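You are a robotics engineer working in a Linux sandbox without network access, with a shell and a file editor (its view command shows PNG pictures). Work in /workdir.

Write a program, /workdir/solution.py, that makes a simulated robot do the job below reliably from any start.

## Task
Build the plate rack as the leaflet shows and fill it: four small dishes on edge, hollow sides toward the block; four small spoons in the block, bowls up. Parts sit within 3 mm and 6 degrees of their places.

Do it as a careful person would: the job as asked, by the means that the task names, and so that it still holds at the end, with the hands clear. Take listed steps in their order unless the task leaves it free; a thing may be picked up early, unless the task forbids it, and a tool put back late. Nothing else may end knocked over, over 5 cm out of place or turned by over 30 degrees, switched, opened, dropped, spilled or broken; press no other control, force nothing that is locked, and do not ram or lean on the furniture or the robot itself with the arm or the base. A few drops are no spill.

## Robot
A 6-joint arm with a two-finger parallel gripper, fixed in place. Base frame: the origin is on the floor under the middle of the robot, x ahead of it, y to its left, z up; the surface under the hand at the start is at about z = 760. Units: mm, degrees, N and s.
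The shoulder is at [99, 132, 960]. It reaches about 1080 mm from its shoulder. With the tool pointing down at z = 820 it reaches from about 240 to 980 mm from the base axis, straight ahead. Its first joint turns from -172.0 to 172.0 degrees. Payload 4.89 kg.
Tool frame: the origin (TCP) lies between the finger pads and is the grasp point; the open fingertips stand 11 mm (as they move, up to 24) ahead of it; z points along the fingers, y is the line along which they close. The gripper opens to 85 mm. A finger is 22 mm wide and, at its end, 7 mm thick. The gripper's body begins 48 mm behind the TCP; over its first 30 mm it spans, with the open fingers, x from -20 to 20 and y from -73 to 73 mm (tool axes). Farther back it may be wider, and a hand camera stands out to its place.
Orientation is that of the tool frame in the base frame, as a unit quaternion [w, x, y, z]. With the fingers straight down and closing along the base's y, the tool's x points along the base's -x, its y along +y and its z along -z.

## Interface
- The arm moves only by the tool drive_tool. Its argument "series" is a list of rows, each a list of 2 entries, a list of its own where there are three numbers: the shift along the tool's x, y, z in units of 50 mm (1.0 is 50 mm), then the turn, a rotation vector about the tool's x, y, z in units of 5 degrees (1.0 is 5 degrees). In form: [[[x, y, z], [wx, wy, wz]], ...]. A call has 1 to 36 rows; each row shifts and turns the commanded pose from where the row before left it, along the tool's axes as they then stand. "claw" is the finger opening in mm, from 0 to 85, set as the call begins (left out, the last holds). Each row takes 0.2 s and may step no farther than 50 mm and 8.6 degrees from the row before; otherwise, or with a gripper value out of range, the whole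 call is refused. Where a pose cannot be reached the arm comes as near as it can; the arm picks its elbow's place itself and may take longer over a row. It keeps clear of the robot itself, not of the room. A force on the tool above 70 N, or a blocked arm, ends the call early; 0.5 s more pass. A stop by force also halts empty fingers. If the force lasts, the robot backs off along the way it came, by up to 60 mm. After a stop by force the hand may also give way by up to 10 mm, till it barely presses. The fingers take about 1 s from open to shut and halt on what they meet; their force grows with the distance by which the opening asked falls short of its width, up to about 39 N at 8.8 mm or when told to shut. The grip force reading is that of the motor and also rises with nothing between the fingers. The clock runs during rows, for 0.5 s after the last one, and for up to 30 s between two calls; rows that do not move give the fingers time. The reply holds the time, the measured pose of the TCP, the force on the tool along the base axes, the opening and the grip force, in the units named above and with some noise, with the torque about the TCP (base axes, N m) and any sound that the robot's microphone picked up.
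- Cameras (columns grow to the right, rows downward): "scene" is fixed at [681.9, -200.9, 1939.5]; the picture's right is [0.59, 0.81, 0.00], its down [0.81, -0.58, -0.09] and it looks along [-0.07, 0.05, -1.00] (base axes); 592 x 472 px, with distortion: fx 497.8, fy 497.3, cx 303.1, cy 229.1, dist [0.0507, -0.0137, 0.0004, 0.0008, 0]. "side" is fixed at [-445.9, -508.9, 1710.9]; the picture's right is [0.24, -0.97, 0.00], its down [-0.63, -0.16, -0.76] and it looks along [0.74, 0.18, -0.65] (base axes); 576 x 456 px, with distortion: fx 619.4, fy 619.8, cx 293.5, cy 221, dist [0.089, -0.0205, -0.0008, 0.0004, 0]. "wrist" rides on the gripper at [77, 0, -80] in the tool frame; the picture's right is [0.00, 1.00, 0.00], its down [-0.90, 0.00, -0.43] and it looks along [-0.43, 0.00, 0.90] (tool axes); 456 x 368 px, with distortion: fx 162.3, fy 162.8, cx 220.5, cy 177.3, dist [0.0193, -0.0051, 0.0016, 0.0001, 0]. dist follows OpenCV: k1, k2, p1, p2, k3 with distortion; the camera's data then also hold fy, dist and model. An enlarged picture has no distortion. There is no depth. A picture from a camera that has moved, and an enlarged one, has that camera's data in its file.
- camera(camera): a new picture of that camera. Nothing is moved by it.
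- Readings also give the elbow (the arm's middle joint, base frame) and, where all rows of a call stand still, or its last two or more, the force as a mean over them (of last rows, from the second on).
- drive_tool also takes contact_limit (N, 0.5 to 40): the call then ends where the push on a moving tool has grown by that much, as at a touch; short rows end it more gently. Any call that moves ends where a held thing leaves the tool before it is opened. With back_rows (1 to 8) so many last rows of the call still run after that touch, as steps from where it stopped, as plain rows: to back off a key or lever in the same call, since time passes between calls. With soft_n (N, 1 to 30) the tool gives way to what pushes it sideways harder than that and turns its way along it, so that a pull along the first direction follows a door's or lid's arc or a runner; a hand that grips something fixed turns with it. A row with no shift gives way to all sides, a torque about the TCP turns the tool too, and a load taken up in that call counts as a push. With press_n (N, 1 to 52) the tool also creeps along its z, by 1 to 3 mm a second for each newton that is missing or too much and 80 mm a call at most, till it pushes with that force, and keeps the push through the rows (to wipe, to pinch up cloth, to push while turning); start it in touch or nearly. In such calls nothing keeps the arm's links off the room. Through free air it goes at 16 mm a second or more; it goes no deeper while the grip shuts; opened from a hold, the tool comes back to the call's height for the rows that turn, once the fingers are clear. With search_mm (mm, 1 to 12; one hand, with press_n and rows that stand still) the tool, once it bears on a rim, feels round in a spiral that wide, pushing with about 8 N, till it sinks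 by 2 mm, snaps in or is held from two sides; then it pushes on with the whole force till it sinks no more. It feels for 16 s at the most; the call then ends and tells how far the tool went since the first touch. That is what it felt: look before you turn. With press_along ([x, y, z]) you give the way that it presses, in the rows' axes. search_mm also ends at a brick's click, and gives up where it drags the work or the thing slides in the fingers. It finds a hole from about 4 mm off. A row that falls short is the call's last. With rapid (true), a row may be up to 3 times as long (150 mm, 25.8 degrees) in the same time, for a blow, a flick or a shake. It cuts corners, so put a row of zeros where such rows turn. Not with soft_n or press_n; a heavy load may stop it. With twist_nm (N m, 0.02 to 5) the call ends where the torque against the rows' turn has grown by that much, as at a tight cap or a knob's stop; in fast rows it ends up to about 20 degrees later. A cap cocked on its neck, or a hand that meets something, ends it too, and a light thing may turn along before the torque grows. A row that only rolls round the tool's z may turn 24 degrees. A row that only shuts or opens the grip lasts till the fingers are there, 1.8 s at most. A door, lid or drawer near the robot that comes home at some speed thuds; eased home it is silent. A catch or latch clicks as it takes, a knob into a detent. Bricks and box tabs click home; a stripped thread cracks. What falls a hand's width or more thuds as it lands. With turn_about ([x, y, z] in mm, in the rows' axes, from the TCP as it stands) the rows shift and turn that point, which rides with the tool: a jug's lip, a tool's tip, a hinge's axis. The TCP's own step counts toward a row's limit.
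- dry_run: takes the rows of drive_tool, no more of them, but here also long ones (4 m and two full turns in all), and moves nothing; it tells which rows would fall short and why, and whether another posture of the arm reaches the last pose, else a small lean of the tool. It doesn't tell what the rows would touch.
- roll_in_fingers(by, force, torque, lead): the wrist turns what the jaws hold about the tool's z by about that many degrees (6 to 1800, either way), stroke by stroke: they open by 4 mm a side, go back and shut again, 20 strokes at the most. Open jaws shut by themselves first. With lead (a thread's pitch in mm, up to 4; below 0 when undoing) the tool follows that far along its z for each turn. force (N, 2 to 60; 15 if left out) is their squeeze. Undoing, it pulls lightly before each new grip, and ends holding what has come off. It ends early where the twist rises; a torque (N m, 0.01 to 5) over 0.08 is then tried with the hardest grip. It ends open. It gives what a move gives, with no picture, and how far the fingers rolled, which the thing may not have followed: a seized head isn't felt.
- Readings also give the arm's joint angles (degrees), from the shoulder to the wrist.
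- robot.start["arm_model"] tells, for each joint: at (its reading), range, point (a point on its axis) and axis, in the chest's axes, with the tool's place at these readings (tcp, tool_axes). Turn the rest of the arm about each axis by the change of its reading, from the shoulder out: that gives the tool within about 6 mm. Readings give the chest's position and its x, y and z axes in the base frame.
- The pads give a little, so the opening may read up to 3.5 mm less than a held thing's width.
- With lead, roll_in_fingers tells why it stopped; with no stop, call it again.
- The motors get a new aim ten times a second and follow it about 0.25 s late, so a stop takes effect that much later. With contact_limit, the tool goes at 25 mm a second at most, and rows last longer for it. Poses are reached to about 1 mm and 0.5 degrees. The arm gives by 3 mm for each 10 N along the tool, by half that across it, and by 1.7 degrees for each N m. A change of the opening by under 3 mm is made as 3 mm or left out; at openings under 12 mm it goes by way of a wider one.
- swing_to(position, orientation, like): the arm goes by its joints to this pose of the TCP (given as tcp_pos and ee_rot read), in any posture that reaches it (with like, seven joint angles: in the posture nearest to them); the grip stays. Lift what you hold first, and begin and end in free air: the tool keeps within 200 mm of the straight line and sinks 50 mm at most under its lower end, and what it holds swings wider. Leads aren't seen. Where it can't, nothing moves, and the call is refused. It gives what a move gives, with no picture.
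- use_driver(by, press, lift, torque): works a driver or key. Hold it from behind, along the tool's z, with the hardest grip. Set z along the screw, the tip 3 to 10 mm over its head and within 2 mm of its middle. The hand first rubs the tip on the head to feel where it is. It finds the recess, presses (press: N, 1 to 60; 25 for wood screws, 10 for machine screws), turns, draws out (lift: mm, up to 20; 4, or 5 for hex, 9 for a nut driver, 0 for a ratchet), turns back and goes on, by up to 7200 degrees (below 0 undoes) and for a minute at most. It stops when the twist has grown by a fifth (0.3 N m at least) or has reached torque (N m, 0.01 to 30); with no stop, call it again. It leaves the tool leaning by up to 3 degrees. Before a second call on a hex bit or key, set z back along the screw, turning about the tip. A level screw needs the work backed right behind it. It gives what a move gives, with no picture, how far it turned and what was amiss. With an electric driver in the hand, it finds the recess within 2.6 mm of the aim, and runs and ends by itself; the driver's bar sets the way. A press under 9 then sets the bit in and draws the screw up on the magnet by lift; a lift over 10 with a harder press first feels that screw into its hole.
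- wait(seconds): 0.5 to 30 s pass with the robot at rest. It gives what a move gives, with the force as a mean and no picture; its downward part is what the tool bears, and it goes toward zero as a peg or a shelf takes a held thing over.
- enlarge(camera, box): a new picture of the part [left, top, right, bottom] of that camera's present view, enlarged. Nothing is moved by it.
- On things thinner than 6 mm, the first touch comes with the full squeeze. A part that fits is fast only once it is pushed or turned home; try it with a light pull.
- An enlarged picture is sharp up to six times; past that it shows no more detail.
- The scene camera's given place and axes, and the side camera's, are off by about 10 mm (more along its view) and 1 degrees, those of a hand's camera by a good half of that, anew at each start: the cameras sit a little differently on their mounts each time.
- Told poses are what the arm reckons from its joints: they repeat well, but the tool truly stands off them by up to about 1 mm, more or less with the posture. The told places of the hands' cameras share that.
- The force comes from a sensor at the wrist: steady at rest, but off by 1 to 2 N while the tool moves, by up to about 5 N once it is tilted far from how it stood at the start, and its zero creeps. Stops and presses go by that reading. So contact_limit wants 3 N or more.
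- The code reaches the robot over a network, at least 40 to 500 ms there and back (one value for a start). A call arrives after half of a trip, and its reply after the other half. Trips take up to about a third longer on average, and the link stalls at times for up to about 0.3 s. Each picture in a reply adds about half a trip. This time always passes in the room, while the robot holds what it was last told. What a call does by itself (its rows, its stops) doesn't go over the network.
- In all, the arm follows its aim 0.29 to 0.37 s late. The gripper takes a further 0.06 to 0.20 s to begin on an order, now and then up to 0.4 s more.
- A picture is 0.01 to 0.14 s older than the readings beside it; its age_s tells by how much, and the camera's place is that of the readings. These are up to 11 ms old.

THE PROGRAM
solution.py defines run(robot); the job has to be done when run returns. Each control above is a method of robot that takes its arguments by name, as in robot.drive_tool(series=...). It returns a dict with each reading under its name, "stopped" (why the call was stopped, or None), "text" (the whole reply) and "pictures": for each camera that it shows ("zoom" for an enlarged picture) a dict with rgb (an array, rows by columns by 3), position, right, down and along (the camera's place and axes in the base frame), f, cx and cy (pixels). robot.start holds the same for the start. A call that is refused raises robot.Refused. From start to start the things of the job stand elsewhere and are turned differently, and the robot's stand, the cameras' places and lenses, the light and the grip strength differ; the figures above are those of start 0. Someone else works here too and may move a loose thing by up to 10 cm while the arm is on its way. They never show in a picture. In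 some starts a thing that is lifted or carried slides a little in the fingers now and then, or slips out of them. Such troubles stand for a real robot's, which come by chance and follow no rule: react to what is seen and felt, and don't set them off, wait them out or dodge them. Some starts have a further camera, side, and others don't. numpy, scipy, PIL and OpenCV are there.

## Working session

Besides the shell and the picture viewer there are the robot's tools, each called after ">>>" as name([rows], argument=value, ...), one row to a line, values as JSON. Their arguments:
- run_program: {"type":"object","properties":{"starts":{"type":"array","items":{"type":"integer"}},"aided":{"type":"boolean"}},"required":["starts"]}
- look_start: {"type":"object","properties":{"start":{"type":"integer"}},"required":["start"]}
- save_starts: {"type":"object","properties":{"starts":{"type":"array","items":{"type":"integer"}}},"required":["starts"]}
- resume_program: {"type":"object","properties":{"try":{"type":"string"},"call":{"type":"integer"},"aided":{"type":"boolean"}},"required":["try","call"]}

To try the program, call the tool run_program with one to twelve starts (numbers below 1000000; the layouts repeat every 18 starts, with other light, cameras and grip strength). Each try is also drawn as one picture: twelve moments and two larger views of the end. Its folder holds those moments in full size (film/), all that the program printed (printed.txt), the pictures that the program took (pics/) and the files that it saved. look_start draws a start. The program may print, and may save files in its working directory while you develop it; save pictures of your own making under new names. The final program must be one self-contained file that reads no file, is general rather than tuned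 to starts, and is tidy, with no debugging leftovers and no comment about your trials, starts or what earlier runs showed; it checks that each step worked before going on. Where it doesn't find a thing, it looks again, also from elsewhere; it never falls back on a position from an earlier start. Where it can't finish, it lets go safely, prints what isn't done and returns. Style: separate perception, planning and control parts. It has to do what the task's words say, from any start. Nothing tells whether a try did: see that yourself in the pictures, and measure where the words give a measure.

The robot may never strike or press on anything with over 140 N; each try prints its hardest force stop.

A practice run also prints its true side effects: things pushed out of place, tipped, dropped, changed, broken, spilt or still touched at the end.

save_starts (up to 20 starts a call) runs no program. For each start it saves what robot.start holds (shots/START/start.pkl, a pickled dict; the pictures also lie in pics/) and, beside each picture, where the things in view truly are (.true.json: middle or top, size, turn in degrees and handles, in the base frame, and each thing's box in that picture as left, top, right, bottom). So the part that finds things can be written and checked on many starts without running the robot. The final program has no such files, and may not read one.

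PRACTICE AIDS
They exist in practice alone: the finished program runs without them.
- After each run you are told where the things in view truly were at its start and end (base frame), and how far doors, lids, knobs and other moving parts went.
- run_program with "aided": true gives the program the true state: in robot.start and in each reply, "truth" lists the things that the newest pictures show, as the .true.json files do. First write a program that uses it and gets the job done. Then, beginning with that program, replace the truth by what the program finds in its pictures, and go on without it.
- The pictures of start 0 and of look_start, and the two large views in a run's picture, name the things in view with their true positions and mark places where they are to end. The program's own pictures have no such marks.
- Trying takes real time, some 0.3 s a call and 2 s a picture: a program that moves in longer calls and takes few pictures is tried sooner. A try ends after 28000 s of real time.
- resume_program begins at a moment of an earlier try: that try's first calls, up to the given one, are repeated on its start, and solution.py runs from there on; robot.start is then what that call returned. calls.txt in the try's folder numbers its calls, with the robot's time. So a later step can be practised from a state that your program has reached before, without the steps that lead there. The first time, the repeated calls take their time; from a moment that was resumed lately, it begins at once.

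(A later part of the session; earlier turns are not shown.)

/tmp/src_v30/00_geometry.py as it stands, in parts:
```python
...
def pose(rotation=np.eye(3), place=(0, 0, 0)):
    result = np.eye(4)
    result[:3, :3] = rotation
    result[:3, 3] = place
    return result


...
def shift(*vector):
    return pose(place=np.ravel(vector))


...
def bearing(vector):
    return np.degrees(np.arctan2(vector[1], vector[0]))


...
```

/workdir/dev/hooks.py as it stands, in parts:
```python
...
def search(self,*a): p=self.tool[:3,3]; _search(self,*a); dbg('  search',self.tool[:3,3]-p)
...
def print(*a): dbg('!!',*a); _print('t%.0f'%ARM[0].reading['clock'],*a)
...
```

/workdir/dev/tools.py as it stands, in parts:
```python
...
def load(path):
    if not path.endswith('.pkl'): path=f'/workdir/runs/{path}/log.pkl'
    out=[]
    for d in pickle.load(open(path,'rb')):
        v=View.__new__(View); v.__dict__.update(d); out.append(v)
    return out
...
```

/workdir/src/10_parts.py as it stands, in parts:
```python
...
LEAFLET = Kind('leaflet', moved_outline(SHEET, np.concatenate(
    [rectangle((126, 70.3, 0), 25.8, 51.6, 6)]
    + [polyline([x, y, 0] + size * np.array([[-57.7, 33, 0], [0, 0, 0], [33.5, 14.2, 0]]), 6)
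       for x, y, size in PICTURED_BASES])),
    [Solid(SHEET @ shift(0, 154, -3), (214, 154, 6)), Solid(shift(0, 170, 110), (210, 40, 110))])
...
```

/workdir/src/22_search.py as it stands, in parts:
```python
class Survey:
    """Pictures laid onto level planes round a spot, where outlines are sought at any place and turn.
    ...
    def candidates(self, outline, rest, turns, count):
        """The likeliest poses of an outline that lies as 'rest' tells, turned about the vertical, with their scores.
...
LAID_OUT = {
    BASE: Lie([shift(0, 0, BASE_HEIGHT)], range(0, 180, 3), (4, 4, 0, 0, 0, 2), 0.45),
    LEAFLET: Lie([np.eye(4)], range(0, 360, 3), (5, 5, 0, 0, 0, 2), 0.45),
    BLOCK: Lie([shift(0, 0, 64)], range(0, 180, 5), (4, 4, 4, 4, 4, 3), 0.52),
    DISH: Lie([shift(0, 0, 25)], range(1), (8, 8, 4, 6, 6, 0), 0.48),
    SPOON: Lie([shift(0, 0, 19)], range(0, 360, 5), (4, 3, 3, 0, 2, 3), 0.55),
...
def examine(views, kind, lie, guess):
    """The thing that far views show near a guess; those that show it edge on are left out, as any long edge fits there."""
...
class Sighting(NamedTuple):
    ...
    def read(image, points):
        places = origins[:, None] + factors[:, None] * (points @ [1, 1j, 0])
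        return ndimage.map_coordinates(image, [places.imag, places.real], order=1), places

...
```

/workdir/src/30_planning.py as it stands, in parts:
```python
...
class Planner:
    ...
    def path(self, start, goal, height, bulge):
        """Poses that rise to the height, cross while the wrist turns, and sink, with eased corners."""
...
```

```bash
cd /workdir; cat runs/032_start34/debug.txt; grep -n "" runs/032_start35/debug.txt | sed -n '20,140p' | cut -c1-230
```

```text
t37 calibrated [10, 10, 10, 10, 10] [-10.48   2.61  11.75] [-0.06  0.88 -1.09] base [ 623.85 -333.03  780.24] -132.53 err 0.97
t134 !! Not done, since the leaflet was not found. Not on the rack: 5 x divider, 1 x block, 4 x dish, 4 x spoon.
20:t191   review divider [33, 34] x---- 0.63 0.03 0.08 0.03 0.06
21:t191 == pick divider w 13.9 #1
22:t203   fit inspect divider [35, 36] q0.42 n158 [-0.  1.  0.] [ 0.  0. -1.] [ 369. -480.  894.] tilt 3
23:t207 == take divider w 20.1  merit 18 direct z [ 0.    0.41 -0.91] at [ 0. -3.  6.]
24:t207   fit confirm divider [37] q0.68 n58 [0.56 0.04 0.04] [-0.1  -0.22 -0.03]
25:t216   creep True [-0.04 -0.56  0.83] F [-0.7, -0.2, 0.9]
26:t218 grip 0 [ 370.4 -478.9  900.7] F [-0.18, -0.87, 0.34] w 5.4  
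27:t221   load [38] q0.65 [ 0.46 -0.16 -0.36] [-0.39 -0.48 -0.07]
28:t221 == deliver divider w 5.4 
29:t228 !! DROP made at [ 502. -337.  955.]
30:t228 !! Divider: the arm was stopped: the held thing left the tool (made).
31:t228 == recover divider w 0.0 #2
32:t231 grip 10 [ 550.4 -284.7  955.1] F [0.05, -0.44, -0.18] w 9.9  
33:t250   fit fit_rack 192 [42] q0.62 n192 [-0.16 -0.    0.  ] [ 0.    0.   -0.02]
34:t250   fit fit_rack 192 [43] q0.67 n192 [-0.15  0.07  0.  ] [ 0.    0.   -0.02]
35:t272   review divider [44, 45] x---- 0.61 0.02 0.08 0.05 0.05
36:t311   stock 10s dis 0.84(798,34,785) dis 0.83(684,-85,785) dis 0.80(803,-199,785) spo 0.82(202,-580,780) dis 0.74(1004,-37,780) blo 0.77(266,-408,828) spo 0.80(179,-602,779) spo 0.80(247,-534,780) spo 0.77(224,-557,780) div 0.
37:t311   truth (446,-391,783) tilt 90 (348,-500,833) tilt 3 (325,-523,833) tilt 3 (303,-546,833) tilt 3
38:t311 == pick divider w 84.7 #3
39:t334   fit inspect divider* [60, 61, 62, 63] q0.69 n316 [ 0. -4.  2.] [2. 0. 0.] [ 404. -434.  783.] tilt 90
40:t340 == take divider w 16.0  merit 4 rest [  20. -108.] z [ 0. -1. -0.] at [  0.  16. -78.]
41:t340   fit confirm divider [64] q0.76 n58 [-0.22 -0.29 -0.2 ] [-0.06  0.06  0.04]
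42:t345   creep True [ 0.09 -0.03  4.12] F [0.6, -0.1, 0.1]
43:t348 grip 0 [ 458.4 -378.1  804.3] F [0.28, 0.87, 1.31] w 6.1  
44:t350   load [65] q0.83 [-0.55  0.07 -0.01] [-2.52  0.06 -0.01]
45:t350 == lay_down  w 6.1 
46:t356   load [66] q0.82 [ 0.36  0.05 -0.27] [-0.43 -0.22 -0.04]
47:t357   load [67] q0.82 [-0.05  0.02 -0.05] [ 0.09 -0.07 -0.03]
48:t362   creep False [ 0.11  0.02 10.2 ] F [0.3, 0.2, 0.5]
49:t364 grip 16 [ 502.  -288.9  810.1] F [0.24, 0.32, -0.15] w 16.0  
50:t366 == pick divider w 16.0 #4
51:t379   fit inspect divider* [68, 69, 70, 71] q0.60 n316 [ 1. -7.  2.] [13.  1.  0.] [ 445. -235.  775.] tilt 103
52:t390 == take divider w 16.0  merit 8 rest [  20. -108.] z [ 0.   -0.98  0.17] at [  0.  16. -81.]
53:t390   fit confirm divider [72] q0.66 n60 [-0.08  0.23 -0.09] [-0.07  0.    0.05]
54:t399   creep True [-0.75 -0.12 -0.58] F [0.0, -0.4, 0.1]
55:t401 grip 0 [ 499.4 -286.4  808. ] F [0.13, -0.08, 0.37] w 6.1  
56:t404   load [73] q0.76 [-0.36  0.09 -0.05] [-2.39 -0.06 -0.03]
57:t404 !! Divider: no grasp takes it to its place.
58:t404 == recover divider w 6.1 #5
59:t429   fit fit_rack 192 [77] q0.62 n192 [-0.36  0.03  0.  ] [0.   0.   0.04]
60:t429   fit fit_rack 192 [78] q0.63 n192 [-0.17  0.3   0.  ] [0.   0.   0.02]
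61:t429 == lay_down  w 5.4 
62:t434   load [79] q0.77 [ 0.09 -0.01  0.03] [ 0.83  0.07 -0.03]
63:t436   load [80] q0.80 [-0.01 -0.02 -0.02] [ 0.2  -0.12  0.02]
64:t441   creep False [ 0.08 -0.06 10.44] F [-0.1, -0.3, -0.2]
65:t443 grip 16 [ 504.3 -291.9  805.7] F [-0.01, -0.32, 0.12] w 16.0  
66:t444 == pick divider w 16.0 #6
67:t458   fit inspect divider* [81, 82, 83, 84] q0.59 n316 [ 0. -3.  0.] [10. -0.  0.] [ 446. -236.  779.] tilt 100
68:t468 == take divider w 16.0  merit 9 rest [  20. -108.] z [ 0.   -0.98  0.17] at [  0.  16. -81.]
69:t468   fit confirm divider [85] q0.77 n60 [-0.09  0.08 -0.22] [-0.    0.02  0.  ]
70:t477   creep True [-0.13  0.26 -0.53] F [-0.4, -0.2, 0.2]
71:t479 grip 0 [ 502.  -288.2  809. ] F [-0.74, 0.0, 0.23] w 6.1  
72:t482   load [86] q0.75 [-0.28  0.02 -0.23] [-0.14 -0.09 -0.05]
73:t482 !! Divider: no grasp takes it to its place.
74:t482 == recover divider w 6.1 #7
75:t507   fit fit_rack 192 [90] q0.65 n192 [-0.22  0.39  0.  ] [0.   0.   0.03]
76:t507   fit fit_rack 192 [91] q0.63 n192 [-0.17  0.47  0.  ] [0.   0.   0.01]
77:t520   creep True [ 0.  -1.   1.1] F [0.4, -0.1, 0.3]
78:t522 grip 14.1 [ 502.  -289.2  809. ] F [0.38, -0.22, -0.08] w 13.9  
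79:t542   review divider [92, 93] x---- 0.63 0.06 0.08 0.04 0.07
80:t581   stock 10s dis 0.83(684,-85,785) dis 0.82(798,34,785) dis 0.79(803,-199,785) spo 0.81(202,-580,779) spo 0.81(247,-535,779) blo 0.77(266,-408,827) dis 0.73(1005,-37,780) spo 0.80(224,-557,779) spo 0.79(179,-603,779) div 0.
81:t581   truth (488,-277,788) tilt 102 (348,-501,833) tilt 4 (325,-523,833) tilt 4 (303,-546,833) tilt 4
82:t581 == pick divider w 85.3 #8
83:t604   fit inspect divider* [108, 109, 110, 111] q0.59 n316 [-0.  2.  0.] [-1.  0.  1.] [ 446. -237.  780.] tilt 100
84:t613 == take divider w 15.6  merit 9 rest [  20. -108.] z [ 0.   -0.98  0.17] at [  0.  16. -81.]
85:t613   fit confirm divider [112] q0.75 n60 [-0.08  0.   -0.27] [ 0.01  0.02 -0.05]
86:t619   creep True [ 0.8  -0.06 -0.11] F [1.0, 0.5, 0.1]
87:t622 grip 0 [ 502.9 -289.2  809.6] F [0.06, 0.16, -0.08] w 6.1  
88:t624   load [113] q0.75 [-0.47  0.03  0.01] [ 0.14 -0.06 -0.07]
89:t624 == lay_down  w 6.1 
90:t626   load [114] q0.78 [ 0.03 -0.03 -0.17] [ 0.5  -0.17  0.01]
91:t628   load [115] q0.79 [-0.01  0.02  0.13] [-0.11  0.01 -0.03]
92:t632   creep False [-0.27 -0.06 11.05] F [-0.6, 0.3, 0.3]
93:t634 grip 16 [ 505.1 -291.5  806.7] F [0.0, 0.67, 0.59] w 16.0  
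94:t636 == pick divider w 16.0 #9
95:t650   fit inspect divider* [116, 117, 118, 119] q0.61 n316 [-0. -4.  0.] [10. -0.  0.] [ 446. -236.  779.] tilt 100
96:t660 == take divider w 16.0  merit 9 rest [  20. -108.] z [ 0.   -0.98  0.17] at [  0.  16. -81.]
97:t660   fit confirm divider [120] q0.76 n60 [-0.05  0.09 -0.33] [-0.02  0.03 -0.08]
98:t664   creep True [-0.12 -0.02 -0.12] F [0.9, -0.3, 0.1]
99:t666 grip 0 [ 502.  -288.5  809.3] F [0.58, -0.02, 0.15] w 6.1  
100:t669   load [121] q0.76 [ 0.07  0.03 -0.13] [-0.03 -0.1  -0.05]
101:t669 !! Divider: no grasp takes it to its place.
102:t683   creep True [ 0.6 -0.2  0.5] F [0.0, 0.1, -1.1]
103:t685 grip 14.1 [ 502.6 -288.8  809.9] F [-0.04, 0.21, -0.21] w 13.9  
104:t690 !! Not done, since a divider could not be set in. Not on the rack: 4 x divider, 1 x block, 4 x dish, 4 x spoon.
```

View /workdir/runs/032_start34/film.png

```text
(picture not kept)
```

```bash
cd /workdir; cat dev/tools.py; cat > dev/t41.py <<'E'
import sys; sys.path.insert(0,'dev')
from tools import *
L=load('032_start34'); print(len(L),[v.caller for v in L])
views=[v for v in L if v.caller=='overlook'][1:]
print(len(views))
base=np.array([623.85,-333,780.24])
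for n in (14,len(views)):
    s=S.Survey(views[:n],base,400); lie=S.LAID_OUT[S.LEAFLET]
    for sc,g in s.candidates(S.LEAFLET.outline,S.shift(0,0,760.2),lie.turns,7):
        t=S.examine(s.views,S.LEAFLET,lie,g); print(n,'%.3f'%sc,g[:3,3].round(),round(S.bearing(g[:3,0])),'%.2f'%t.quality,t.pose[:3,3].round())
E
python3 dev/t41.py
```

```text
import pickle,glob,json,sys,os,time
for f in sorted(glob.glob('/workdir/src/[0-9]*.py')): exec(compile(open(f).read(),f,'exec'))
np.set_printoptions(precision=2,suppress=True,linewidth=200)
U=unit([-1,-1,0]); V=unit([1,-1,0])
def load(path):
    if not path.endswith('.pkl'): path=f'/workdir/runs/{path}/log.pkl'
    out=[]
    for d in pickle.load(open(path,'rb')):
        v=View.__new__(View); v.__dict__.update(d); out.append(v)
    return out
def draw(v,items=None,scale=1,text=''):
    im=cv2.resize(v.rgb,None,fx=scale,fy=scale,interpolation=cv2.INTER_CUBIC)
    if items is None: items=[f[:2] for f in v.fits[-6:]]; text+=' '+' '.join('%.2f'%f[2] for f in v.fits[-6:])
    for rows,T in items:
        P=apply(T,rows[:,:3]); side=unit(np.cross(rows[:,3:6]@T[:3,:3].T,P-v.eye[:3,3]))
        for sg in (1,-1):
            Q=P+sg*side*rows[:,6:7]
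            for q,h in zip(v.project(Q),v.shows(Q)):
                if np.abs(q).max()<5000: cv2.circle(im,tuple(np.int32(np.round(((q+.5)*scale-.5)*16))),14,(0,255,0) if h else (255,0,0),-1,cv2.LINE_AA,4)
    cv2.putText(im,text,(3,14),0,.45,(255,255,0),1,cv2.LINE_AA)
    return im
def show(ims,path='/workdir/pics/a.png',cols=3):
    h=max(i.shape[0] for i in ims); w=max(i.shape[1] for i in ims); rows=-(-len(ims)//cols); W=np.zeros((rows*h,min(cols,len(ims))*w,3),np.uint8)
    for k,i in enumerate(ims): W[k//cols*h:k//cols*h+i.shape[0],k%cols*w:k%cols*w+i.shape[1]]=i
    cv2.imwrite(path,W[...,::-1])
KINDS={k.name:k for k in (BASE,LEAFLET,DIVIDER,BLOCK,DISH,SPOON)}
def unpack(x): k=KINDS[x[0]]; return Thing(k,x[1],None if x[2] is None else (LAID_OUT if x[2] else FALLEN)[k],x[3])
def state(run,n):
    c=pickle.load(open(f'/workdir/runs/{run}/checkpoints.pkl','rb'))[n]; e=Bench()
    e.table,e.base,e.leaflet,e.row,e.failed_grasps=c['table'],c['base'],c['leaflet'],c['row'],c['failed']
    c.setdefault('vacated',[]); e.built=[PLACES[i] for i in c['built']]; e.loose=[unpack(x) for x in c['loose']]; e.phantoms=[unpack(x) for x in c['phantoms']]; e.vacated=[unpack(x) for x in c['vacated']]
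    k=Kinematics.__new__(Kinematics); k.__dict__.update(c['kin']); k.stand=[Solid(*s) for s in k.stand]
    return e,k,c
if __name__=='__main__':
    L=load(sys.argv[1]); sc=float(sys.argv[2]); idx=[int(i) for i in sys.argv[3:]] or range(len(L))
    show([draw(L[i],None,sc,'%d t%.0f'%(i,L[i].clock)) for i in idx],cols=max(1,int(4.2/sc)))
34 ['overlook', 'calibrate', 'calibrate', 'calibrate', 'calibrate', 'calibrate', 'overlook', 'overlook', 'overlook', 'overlook', 'overlook', 'overlook', 'overlook', 'overlook', 'overlook', 'overlook', 'overlook', 'overlook', 'overlook', 'overlook', 'overlook', 'overlook', 'overlook', 'overlook', 'overlook', 'overlook', 'overlook', 'overlook', 'overlook', 'overlook', 'overlook', 'overlook', 'overlook', 'overlook']
28Traceback (most recent call last):
  File "/workdir/dev/t41.py", line 8, in <module>
    s=S.Survey(views[:n],base,400); lie=S.LAID_OUT[S.LEAFLET]
      ^
NameError: name 'S' is not defined
```

```bash
cd /workdir; sed -i 's/S\.//g' dev/t41.py; python3 dev/t41.py; python3 dev/tools.py 032_start34 1 8 9 10 15 16 17 22 23
```

```text
34 ['overlook', 'calibrate', 'calibrate', 'calibrate', 'calibrate', 'calibrate', 'overlook', 'overlook', 'overlook', 'overlook', 'overlook', 'overlook', 'overlook', 'overlook', 'overlook', 'overlook', 'overlook', 'overlook', 'overlook', 'overlook', 'overlook', 'overlook', 'overlook', 'overlook', 'overlook', 'overlook', 'overlook', 'overlook', 'overlook', 'overlook', 'overlook', 'overlook', 'overlook', 'overlook']
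28
14 0.587 [ 661. -448.  760.] -135 0.39 [ 658. -450.  760.]
14 0.417 [ 294. -360.  760.] -129 0.05 [ 295. -359.  760.]
14 0.402 [ 414. -448.  760.] 54 0.02 [ 413. -447.  760.]
14 0.370 [ 434. -300.  760.] -123 0.18 [ 437. -297.  760.]
14 0.368 [ 321. -326.  760.] -129 0.14 [ 316. -331.  760.]
14 0.338 [ 656. -186.  760.] 57 0.11 [ 650. -190.  760.]
14 0.337 [ 501. -363.  760.] 45 0.01 [ 503. -364.  760.]
28 0.580 [ 661. -450.  760.] -135 0.39 [ 658. -450.  760.]
28 0.321 [ 556. -356.  760.] 48 0.18 [ 567. -355.  760.]
28 0.320 [ 419. -270.  760.] -132 0.04 [ 418. -270.  760.]
28 0.319 [ 476. -323.  760.] -141 0.15 [ 481. -318.  760.]
28 0.318 [ 671. -188.  760.] 60 0.14 [ 680. -181.  760.]
28 0.314 [ 546. -370.  760.] 48 0.17 [ 552. -374.  760.]
28 0.314 [ 406. -283.  760.] -132 0.04 [ 405. -283.  760.]
```

View /workdir/pics/a.png

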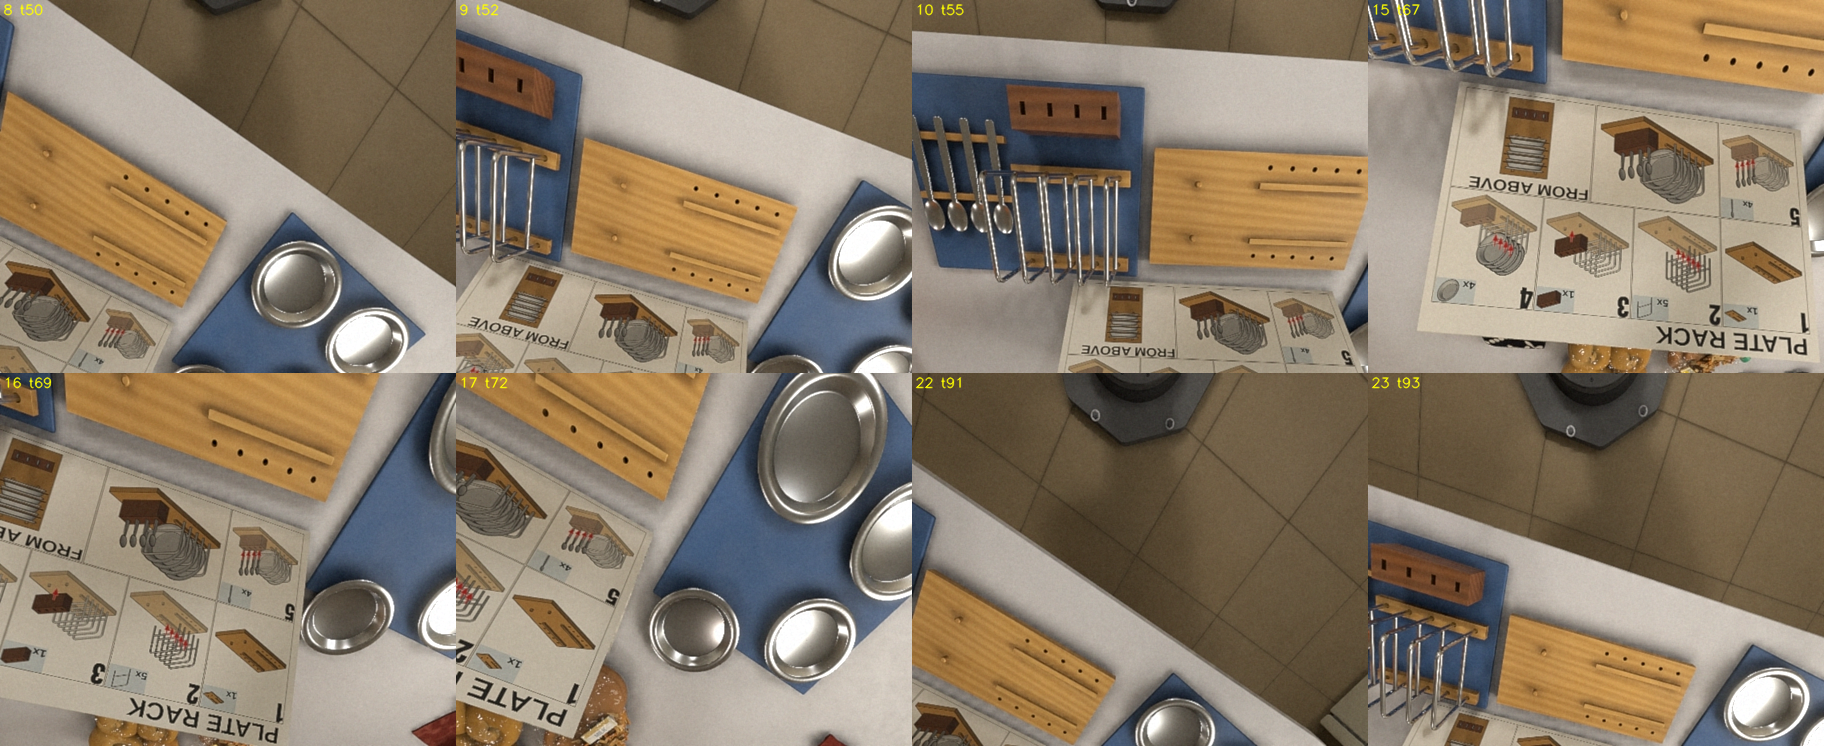

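```bash
cd /workdir; cat > dev/t41.py <<'E'
import sys; sys.path.insert(0,'dev')
from tools import *
import re
for run in sorted(glob.glob('runs/03[0-2]*'))+sorted(glob.glob('runs/029*')):
    if not os.path.exists(run+'/log.pkl'): continue
    L=load(run[5:]); c=[i for i,v in enumerate(L) if v.caller=='calibrate']
    i=c[0]
    while L[i].caller=='calibrate': i+=1
    views=L[i:i+14]
    m=re.search(r'base \[([^\]]*)\]',open(run+'/debug.txt').read()); base=np.array(m.group(1).split(),float)
    s=Survey(views,base,400); lie=LAID_OUT[LEAFLET]; out=[]
    for spread in (lie.spread,(5,5,3,1,0,2)):
        q=[examine(s.views,LEAFLET,lie._replace(spread=spread),g).quality for sc,g in s.candidates(LEAFLET.outline,shift(0,0,base[2]-20),lie.turns,6)]
        out+=['%.2f'%q[0],'%.2f'%max(q[1:])]
    print(run,*out,flush=True); del L
E
python3 dev/t41.py
```

```text
runs/030_start25 0.81 0.26 0.85 0.26
runs/030_start26 0.75 0.29 0.78 0.30
runs/030_start28 0.70 0.20 0.73 0.25
runs/030_start29 0.68 0.28 0.69 0.28Traceback (most recent call last):
  File "/workdir/dev/t41.py", line 8, in <module>
    while L[i].caller=='calibrate': i+=1
          ~^^^
IndexError: list index out of range
```

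```bash
cd /workdir; python3 dev/tools.py 032_start35 1.3 60 62 65 67 68 69 70 71 73
```

```text
(no output)
```

View /workdir/pics/a.png

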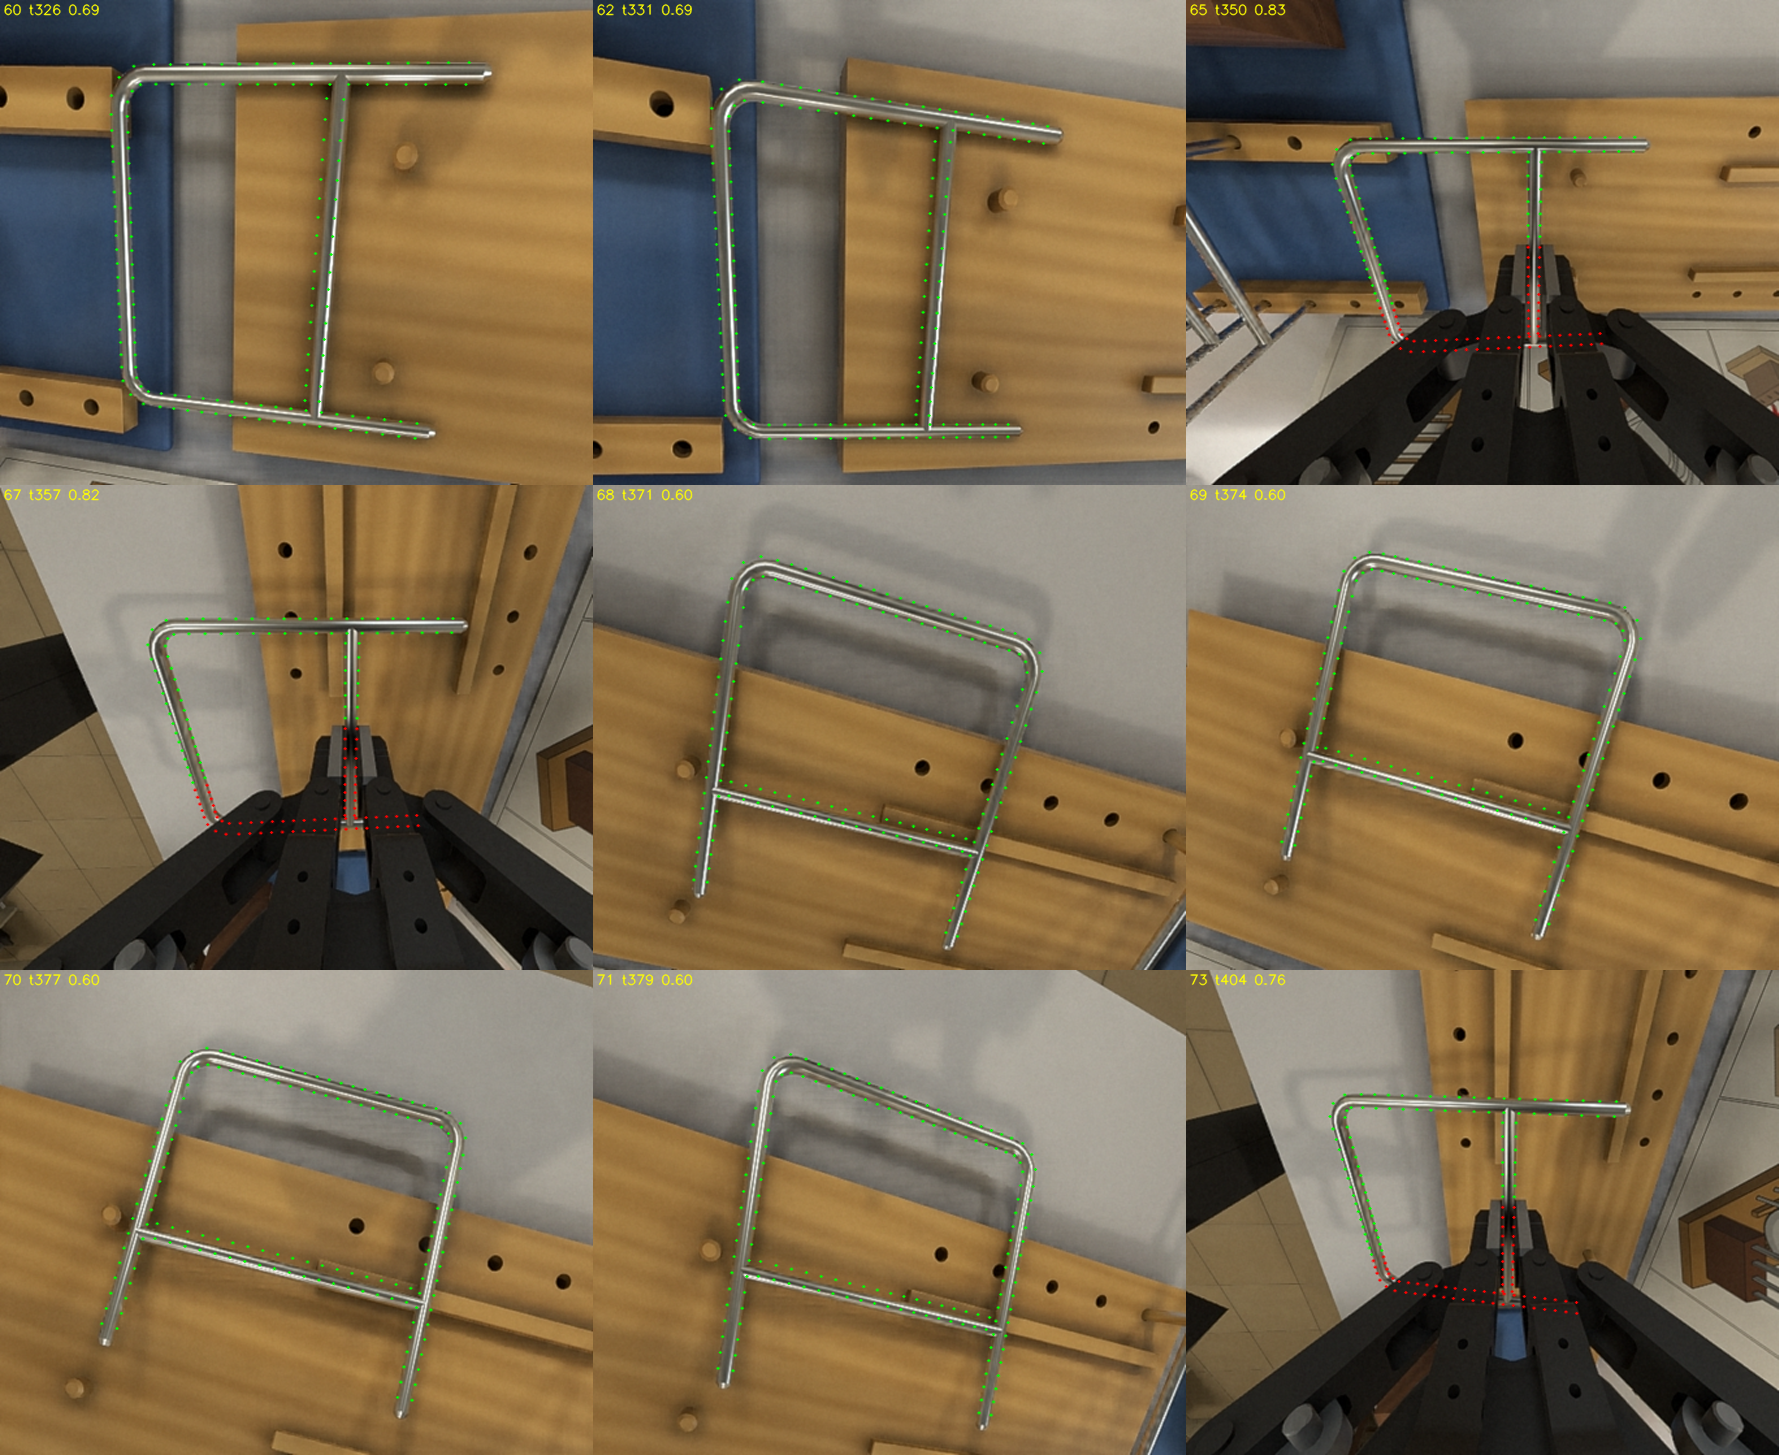

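```bash
cd /workdir; for f in runs/02[4-9]*/debug.txt runs/03*/debug.txt; do grep -H -A14 -E "take divider.*z \[ ?-?0\. +-?(0\.[6-9]|1\.)" $f | grep -E "take divider|load|!!|review|grip 0" | grep -v "stock" | awk -v f=$f '{sub(/runs\//,""); sub(/\/debug.txt[:-]/," "); print}' | cut -c1-150; done | grep -v 032_start35 | head -150
```

```text
029_start19 t252 == take divider w 16.0  merit -3 direct z [ 0.   -0.98 -0.17] at [28. 16.  3.]
029_start19 t260 grip 0 [ 473.5 -280.2  806.5] F [0.32, -0.7, 0.58] w 5.9  
029_start19 t263   load [51] q0.79 [ 1.46 -0.03 -0.23] [-1.52 -0.48 -0.01]
029_start19 t273 !! DROP made at [ 556. -218.  972.]
029_start19 t273 !! Divider: the arm was stopped: the held thing left the tool (made).
029_start19 t375 == take divider w 16.4  merit -6 direct z [ 0.   -0.98 -0.17] at [-28.  16.   3.]
029_start19 t383 grip 0 [ 525.6 -162.2  810.6] F [-0.86, 0.07, 3.09] w 5.9  
029_start19 t386   load [74] q0.56 [ 0.54  0.12 -0.69] [-9.43 -0.11  0.01]
029_start19 t398 !! DROP made at [ 622. -100.  945.]
029_start19 t398 !! Divider: the arm was stopped: the held thing left the tool (made).
029_start19 t505 == take divider w 16.4  merit -4 direct z [ 0.   -0.98 -0.17] at [-28.  16.   3.]
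029_start19 t517 grip 0 [ 468.4 -124.6  789.9] F [0.11, 0.68, 0.01] w 5.6  
029_start19 t520   load [97] q0.68 [ 0.51  0.05 -0.8 ] [-1.18  0.58 -0.02]
029_start19 t531   load [99] q0.67 [-0.17 -0.03  0.41] [-3.07  0.24 -0.01]
029_start19 t563   load [101] q0.70 [ 0.19  0.02 -0.11] [-1.35  0.01 -0.03]
029_start21 t291 == take divider w 15.6  merit -4 rest [  0. -97.] z [ 0. -1. -0.] at [  0.  16. -78.]
029_start21 t303 grip 0 [ 438.5 -336.6  804.6] F [-0.37, 0.29, 0.32] w 6.0  
029_start21 t305   load [60] q0.77 [-0.06  0.02  0.11] [-0.89 -0.39  0.01]
029_start21 t313 !! DROP made at [ 511. -248.  860.]
029_start21 t313 !! Divider: the arm was stopped: the held thing left the tool (made).
029_start21 t413 == take divider w 15.6  merit -4 direct z [ 0.   -0.94 -0.34] at [-28.  15.   6.]
029_start21 t425 grip 0 [ 452.  -191.5  812.1] F [-0.61, -0.07, -0.15] w 0.0  
029_start21 t428 !! Divider: it is not in the fingers as it should be.
029_start21 t532 == take divider w 16.0  merit -3 direct z [ 0.   -0.87 -0.5 ] at [ 0. 12.  7.]
029_start21 t545 grip 0 [ 446.1 -218.5  807.9] F [-0.95, 0.3, 0.34] w 0.0  
029_start21 t548 !! Divider: it is not in the fingers as it should be.
029_start21 t649 == take divider w 16.0  merit -30 rest [183.   0.] z [ 0.   -0.94  0.34] at [ 28.  15. -84.]
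029_start21 t656 grip 0 [ 527.7 -284.   810.2] F [-0.27, -0.72, 0.8] w 0.0  
029_start21 t659 !! Divider: it is not in the fingers as it should be.
029_start21 t760 == take divider w 15.6  merit -6 direct z [ 0.   -0.94 -0.34] at [-28.  15.   6.]
029_start21 t770 grip 0 [ 467.7 -195.8  805.4] F [-0.74, -0.84, 0.2] w 6.0  
029_start21 t772   load [149] q0.74 [ 2.2   0.08 -0.3 ] [ 0.48 -0.1  -0.02]
029_start21 t783   load [151] q0.59 [-0.01 -0.03  0.01] [-1.1   0.18  0.01]
029_start21 t804   fit load_stays 75 [152] q0.61 n30 [0.25 0.02 0.01] [-0.31 -0.03 -0.15]
029_start21 t1101 == take divider w 16.4  merit -0 rest [183.   0.] z [ 0. -1. -0.] at [  0.  16. -78.]
029_start21 t1113 grip 0 [ 515.5 -253.3  804.6] F [-0.4, 0.08, 0.42] w 6.0  
029_start21 t1116   load [215] q0.76 [-0.16 -0.03 -0.05] [ 0.57 -0.26  0.02]
029_start21 t1119   load [216] q0.73 [ 0.35 -0.01  0.07] [0.07 0.15 0.  ]
029_start21 t1120   load [217] q0.75 [-0.03 -0.01 -0.1 ] [-0.03  0.16  0.  ]
029_start21 t1139 == take divider w 16.0  merit -0 rest [183.   0.] z [ 0. -1. -0.] at [  0.  16. -78.]
029_start21 t1147 grip 0 [ 470.1 -310.5  804.4] F [0.04, 0.21, -0.38] w 6.0  
029_start21 t1150   load [221] q0.77 [-0.43  0.03  0.24] [-1.12 -0.28  0.02]
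029_start21 t1150 !! Divider: no grasp takes it to its place.
029_start21 t1177   load [227] q0.80 [ 0.03 -0.02 -0.2 ] [ 0.48 -0.08  0.02]
029_start21 t1179   load [228] q0.77 [ 0.09 -0.01 -0.07] [-0.02  0.12  0.02]
029_start21 t1197 == take divider w 16.0  merit -1 rest [183.   0.] z [ 0. -1. -0.] at [  0.  16. -78.]
029_start21 t1209 grip 0 [ 470.3 -310.2  804.5] F [-0.21, -0.11, 0.14] w 6.0  
029_start21 t1212   load [232] q0.76 [-0.34  0.06  0.06] [-2.09 -0.19  0.01]
029_start21 t1212 !! Divider: no grasp takes it to its place.
029_start21 t1320 == take divider w 16.0  merit -13 direct z [ 0. -1. -0.] at [ 0. 16.  0.]
029_start21 t1327 grip 0 [ 470.  -310.8  804.5] F [-0.14, 0.05, 0.37] w 6.0  
029_start21 t1330   load [255] q0.53 [ 0.54  0.02 -0.18] [ 0.96 -0.4  -0.  ]
029_start21 t1342   load [257] q0.43 [-0.15 -0.11  0.43] [-4.73 -0.27  0.01]
029_start21 t1350   fit load_stays 75 [258] q0.53 n39 [ 0.28 -0.05 -0.09] [-0.36  0.1   0.06]
029_start24 t318 == take divider w 16.0  merit -7 direct z [ 0. -1. -0.] at [-28.  16.   0.]
029_start24 t331 grip 0 [ 384.7 -335.3  804.2] F [0.81, -0.23, 0.48] w 6.0  
029_start24 t334   load [51] q0.77 [ 0.09 -0.07 -1.2 ] [-14.94   0.62   0.04]
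029_start24 t344 !! DROP made at [ 403. -319.  949.]
029_start24 t344 !! Divider: the arm was stopped: the held thing left the tool (made).
029_start24 t471 == take divider w 15.5  merit -1 rest [-35. -97.] z [ 0.   -0.98  0.17] at [  0.  16. -81.]
029_start24 t480 grip 0 [ 416.1 -343.   804.4] F [-0.03, -0.74, 2.68] w 6.0  
029_start24 t484   load [74] q0.80 [-0.8   0.05  0.32] [-2.42 -0.05  0.05]
029_start24 t491 !! DROP made at [ 417. -342.  869.]
029_start24 t491 !! Divider: the arm was stopped: the held thing left the tool (made).
029_start24 t622 == take divider w 15.5  merit -5 rest [-35. -97.] z [ 0.   -0.98  0.17] at [ 28.  16. -81.]
029_start24 t631 grip 0 [ 432.1 -350.2  804.8] F [-0.09, -1.74, 2.42] w 6.0  
029_start24 t634   load [97] q0.68 [0.31 0.09 0.51] [-2.37 -0.34  0.02]
029_start24 t642   load [98] q0.75 [-0.61 -0.02 -0.14] [ 0.96  0.31 -0.03]
029_start24 t645   load [99] q0.76 [ 0.01 -0.01 -0.01] [ 0.12  0.01 -0.03]
029_start24 t676 == take divider w 16.0  merit 12 direct z [ 0.   -0.87 -0.5 ] at [ 0. 12.  7.]
029_start24 t686 grip 0 [ 460.8 -170.6  804.6] F [-0.4, -1.61, 0.09] w 6.0  
029_start24 t689   load [103] q0.73 [ 1.04 -0.61  5.35] [-34.4    3.85   1.19]
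029_start24 t696 !! Divider: the arm was stopped: stopped in row 25: the held thing left the tool; the commanded pose is now the measured one.
029_start24 t820 == take divider w 16.5  merit 5 direct z [ 0.   -0.98 -0.17] at [ 0. 16.  3.]
029_start24 t829 grip 0 [599.9 -49.8 809.7] F [0.82, -1.58, 1.55] w 6.0  
029_start24 t833   load [126] q0.59 [ 0.77 -0.   -0.65] [-15.09  -0.64   0.09]
029_start24 t845   load [128] q0.57 [0.71 0.29 0.56] [-25.37   0.39   0.19]
029_start24 t869 !! Divider: it has left the fingers.
029_start24 t999 == take divider w 15.5  merit -1 direct z [ 0.   -0.98 -0.17] at [-28.  16.   3.]
029_start24 t1009 grip 0 [ 715.1 -111.7  803.6] F [-0.19, -0.69, 0.06] w 6.0  
029_start24 t1011 !! Divider: it does not come up.
029_start24 t1140 == take divider w 15.5  merit -3 direct z [ 0.   -0.98 -0.17] at [-28.  16.   3.]
029_start24 t1152 grip 0 [ 713.4 -112.   805.4] F [0.46, -0.46, -0.61] w 6.0  
029_start24 t1155   load [173] q0.69 [-0.42 -0.03 -0.3 ] [-16.07   1.1    0.13]
029_start24 t1172   load [175] q0.31 [-0.14  0.39  1.22] [-38.1   -0.66  -0.27]
029_start24 t1218   fit load_stays 77 [176] q0.16 n35 [-0.12 -0.5   0.27] [ 1.45 -0.57  0.51]
029_start24 t1220 !! Divider: the base has moved.
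029_start24 t2195 == take divider w 16.0  merit 9 direct z [ 0.   -0.87 -0.5 ] at [ 0. 12.  7.]
029_start24 t2205 grip 0 [ 332.3 -453.2  797.8] F [0.17, -0.61, 0.15] w 5.5  
029_start24 t2208   load [316] q0.62 [ 1.1  -0.48  0.34] [-20.63  -0.54  -0.07]
029_start24 t2215   load [318] q0.62 [ 3.8  -0.41  2.57] [-11.03   0.76  -0.09]
029_start24 t2244   fit load_stays 77 [319] q0.53 n43 [-1.76  0.11 -0.01] [-0.14  1.12 -0.23]
030_start32 t458 == take divider w 16.1  merit 2 direct z [ 0.   -0.91 -0.42] at [0. 8. 4.]
030_start32 t472 grip 0 [ 574.4 -241.9  808. ] F [-0.73, 0.36, 0.96] w 6.0  
030_start32 t481   load [69] q0.52 [-0.58 -0.27  1.26] [-10.25   0.39  -0.03]
030_start32 t481 !! Divider: no way was found to carry it.
030_start32 t510 !! Divider: no way was found to carry it.
030_start32 t510 !! SKIP a divider could not be set in
030_start33 t1110 == take divider w 16.4  merit 5 rest [  20. -108.] z [ 0. -1. -0.] at [  0.  16. -78.]
030_start33 t1119 grip 0 [ 612.7 -273.6  805.2] F [-0.01, 0.25, -0.29] w 5.9  
030_start33 t1122   load [201] q0.53 [-0.02 -0.08  0.11] [ 2.89 -0.15 -0.01]
030_start33 t1130   load [202] q0.79 [0.4  0.04 0.45] [15.41  0.11  0.02]
030_start33 t1133   load [203] q0.82 [0.04 0.01 0.06] [ 0.1  -0.01  0.02]
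030_start33 t1158 == take divider w 16.1  merit -11 direct z [ 0.   -0.97 -0.26] at [0. 8. 2.]
030_start33 t1165 grip 0 [ 540.6 -191.3  787.4] F [-0.81, -0.14, 1.07] w 5.6  
030_start33 t1176   load [207] q0.77 [ 0.93 -0.26  0.88] [-3.48  0.22 -0.04]
030_start33 t1182   load [209] q0.61 [-0.06 -0.07 -0.66] [-1.31  0.33 -0.03]
030_start33 t1210   fit load_stays 76 [210] q0.63 n41 [-0.88  0.44  0.1 ] [ 2.1  -0.97  0.84]
032_start22 t352 == take divider w 16.4  merit -14 rest [ -40. -108.] z [ 0.   -0.98  0.17] at [ 28.  16. -81.]
032_start22 t359 grip 0 [ 673.5 -354.1  812.1] F [-0.25, -0.16, 0.59] w 5.9  
032_start22 t362   load [65] q0.81 [-0.21  0.08  0.05] [-3.15 -0.01  0.02]
032_start22 t370   load [66] q0.77 [ 0.23  0.01 -0.16] [ 0.36 -0.18  0.08]
032_start22 t371   load [67] q0.77 [-0.07  0.02 -0.1 ] [0.05 0.09 0.07]
032_start22 t401 == take divider w 16.0  merit 7 rest [ -40. -108.] z [ 0.   -0.98  0.17] at [  0.  16. -81.]
032_start22 t409 grip 0 [ 655.1 -285.1  808.4] F [-1.8, 0.97, 1.05] w 8.2  
032_start22 t412   load [73] q0.68 [ 0.69  0.14 -0.02] [-4.58 -0.39  0.  ]
032_start22 t412 !! Divider: no grasp takes it to its place.
032_start22 t423 !! DROP made at [ 690. -227. 1094.]
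032_start22 t423 !! Divider: the arm was stopped: the held thing left the tool (made).
032_start22 t466   review divider [79, 80] x---- 0.57 0.08 0.11 0.03 0.05
032_start22 t534 == take divider w 16.0  merit -3 rest [ -40. -108.] z [ 0.   -0.98  0.17] at [  0.  16. -81.]
032_start22 t542 grip 0 [930.  -35.1 810.6] F [-0.82, -0.21, 2.48] w 5.9  
032_start22 t545   load [100] q0.75 [-0.69 -0.12  0.04] [ 6.3   0.14 -0.04]
032_start22 t558   load [101] q0.77 [-0.   -0.    0.26] [ 0.73 -0.48  0.03]
032_start22 t560   load [102] q0.78 [0.05 0.   0.04] [ 0.1  -0.    0.02]
032_start22 t591 == take divider w 16.0  merit 6 rest [ -40. -108.] z [ 0.   -0.98  0.17] at [  0.  16. -81.]
032_start22 t600 grip 0 [ 660.7 -290.3  808.3] F [-2.17, 1.72, 0.53] w 8.2  
032_start22 t603   load [108] q0.71 [ 0.82  0.15 -0.03] [-5.   -0.44 -0.  ]
032_start22 t603 !! Divider: no grasp takes it to its place.
032_start22 t627 !! Not done, since a divider could not be set in. Not on the rack: 4 x divider, 1 x block, 4 x dish, 4 x spoon.
032_start29 t397 == take divider w 16.5  merit 6 rest [  20. -108.] z [ 0. -1. -0.] at [  0.  16. -78.]
032_start29 t411 grip 0 [ 478.5 -370.6  801.2] F [0.41, -0.04, 0.3] w 5.7  
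032_start29 t414   load [65] q0.74 [ 0.17 -0.06 -0.14] [ 2.41 -0.72  0.02]
032_start29 t421   load [66] q0.79 [-0.54  0.06 -0.29] [ 9.96  0.61 -0.1 ]
032_start29 t424   load [67] q0.82 [ 0.01 -0.   -0.04] [ 0.27 -0.01 -0.04]
032_start29 t460 == take divider w 15.9  merit 9 rest [ -40. -108.] z [ 0.   -0.98  0.17] at [  0.  16. -81.]
032_start29 t473 grip 0 [ 578.3 -215.8  809.4] F [0.05, 0.01, -0.2] w 6.0  
032_start29 t476   load [73] q0.82 [ 0.77 -0.02  0.07] [ 0.47 -0.24  0.  ]
032_start29 t476 !! Divider: no grasp takes it to its place.
032_start29 t486 !! DROP made at [ 578. -216.  966.]
032_start29 t554   review divider [79, 80] x---- 0.59 0.04 0.12 0.04 0.07
032_start29 t642 == take divider w 15.9  merit 7 rest [ -40. -108.] z [ 0.   -0.94  0.34] at [  0.  15. -84.]
032_start29 t651 grip 0 [ 562.2 -194.6  806.1] F [0.11, 0.21, -0.22] w 6.0  
032_start29 t654   load [100] q0.75 [0.39 0.13 0.51] [-1.7  -0.06  0.11]
032_start29 t657   load [101] q0.77 [-0.18 -0.02 -0.19] [1.48 0.14 0.04]
032_start29 t659   load [102] q0.79 [0.03 0.03 0.12] [0.14 0.01 0.05]
032_start29 t694 == take divider w 15.9  merit 8 rest [ -40. -108.] z [ 0.   -0.98  0.17] at [  0.  16. -81.]
032_start29 t708 grip 0 [ 619.7 -172.7  811.4] F [-0.05, 0.49, 0.74] w 6.0  
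032_start29 t711   load [108] q0.81 [0.57 0.03 0.03] [-1.64 -0.08  0.  ]
032_start29 t711 !! Divider: no grasp takes it to its place.
```

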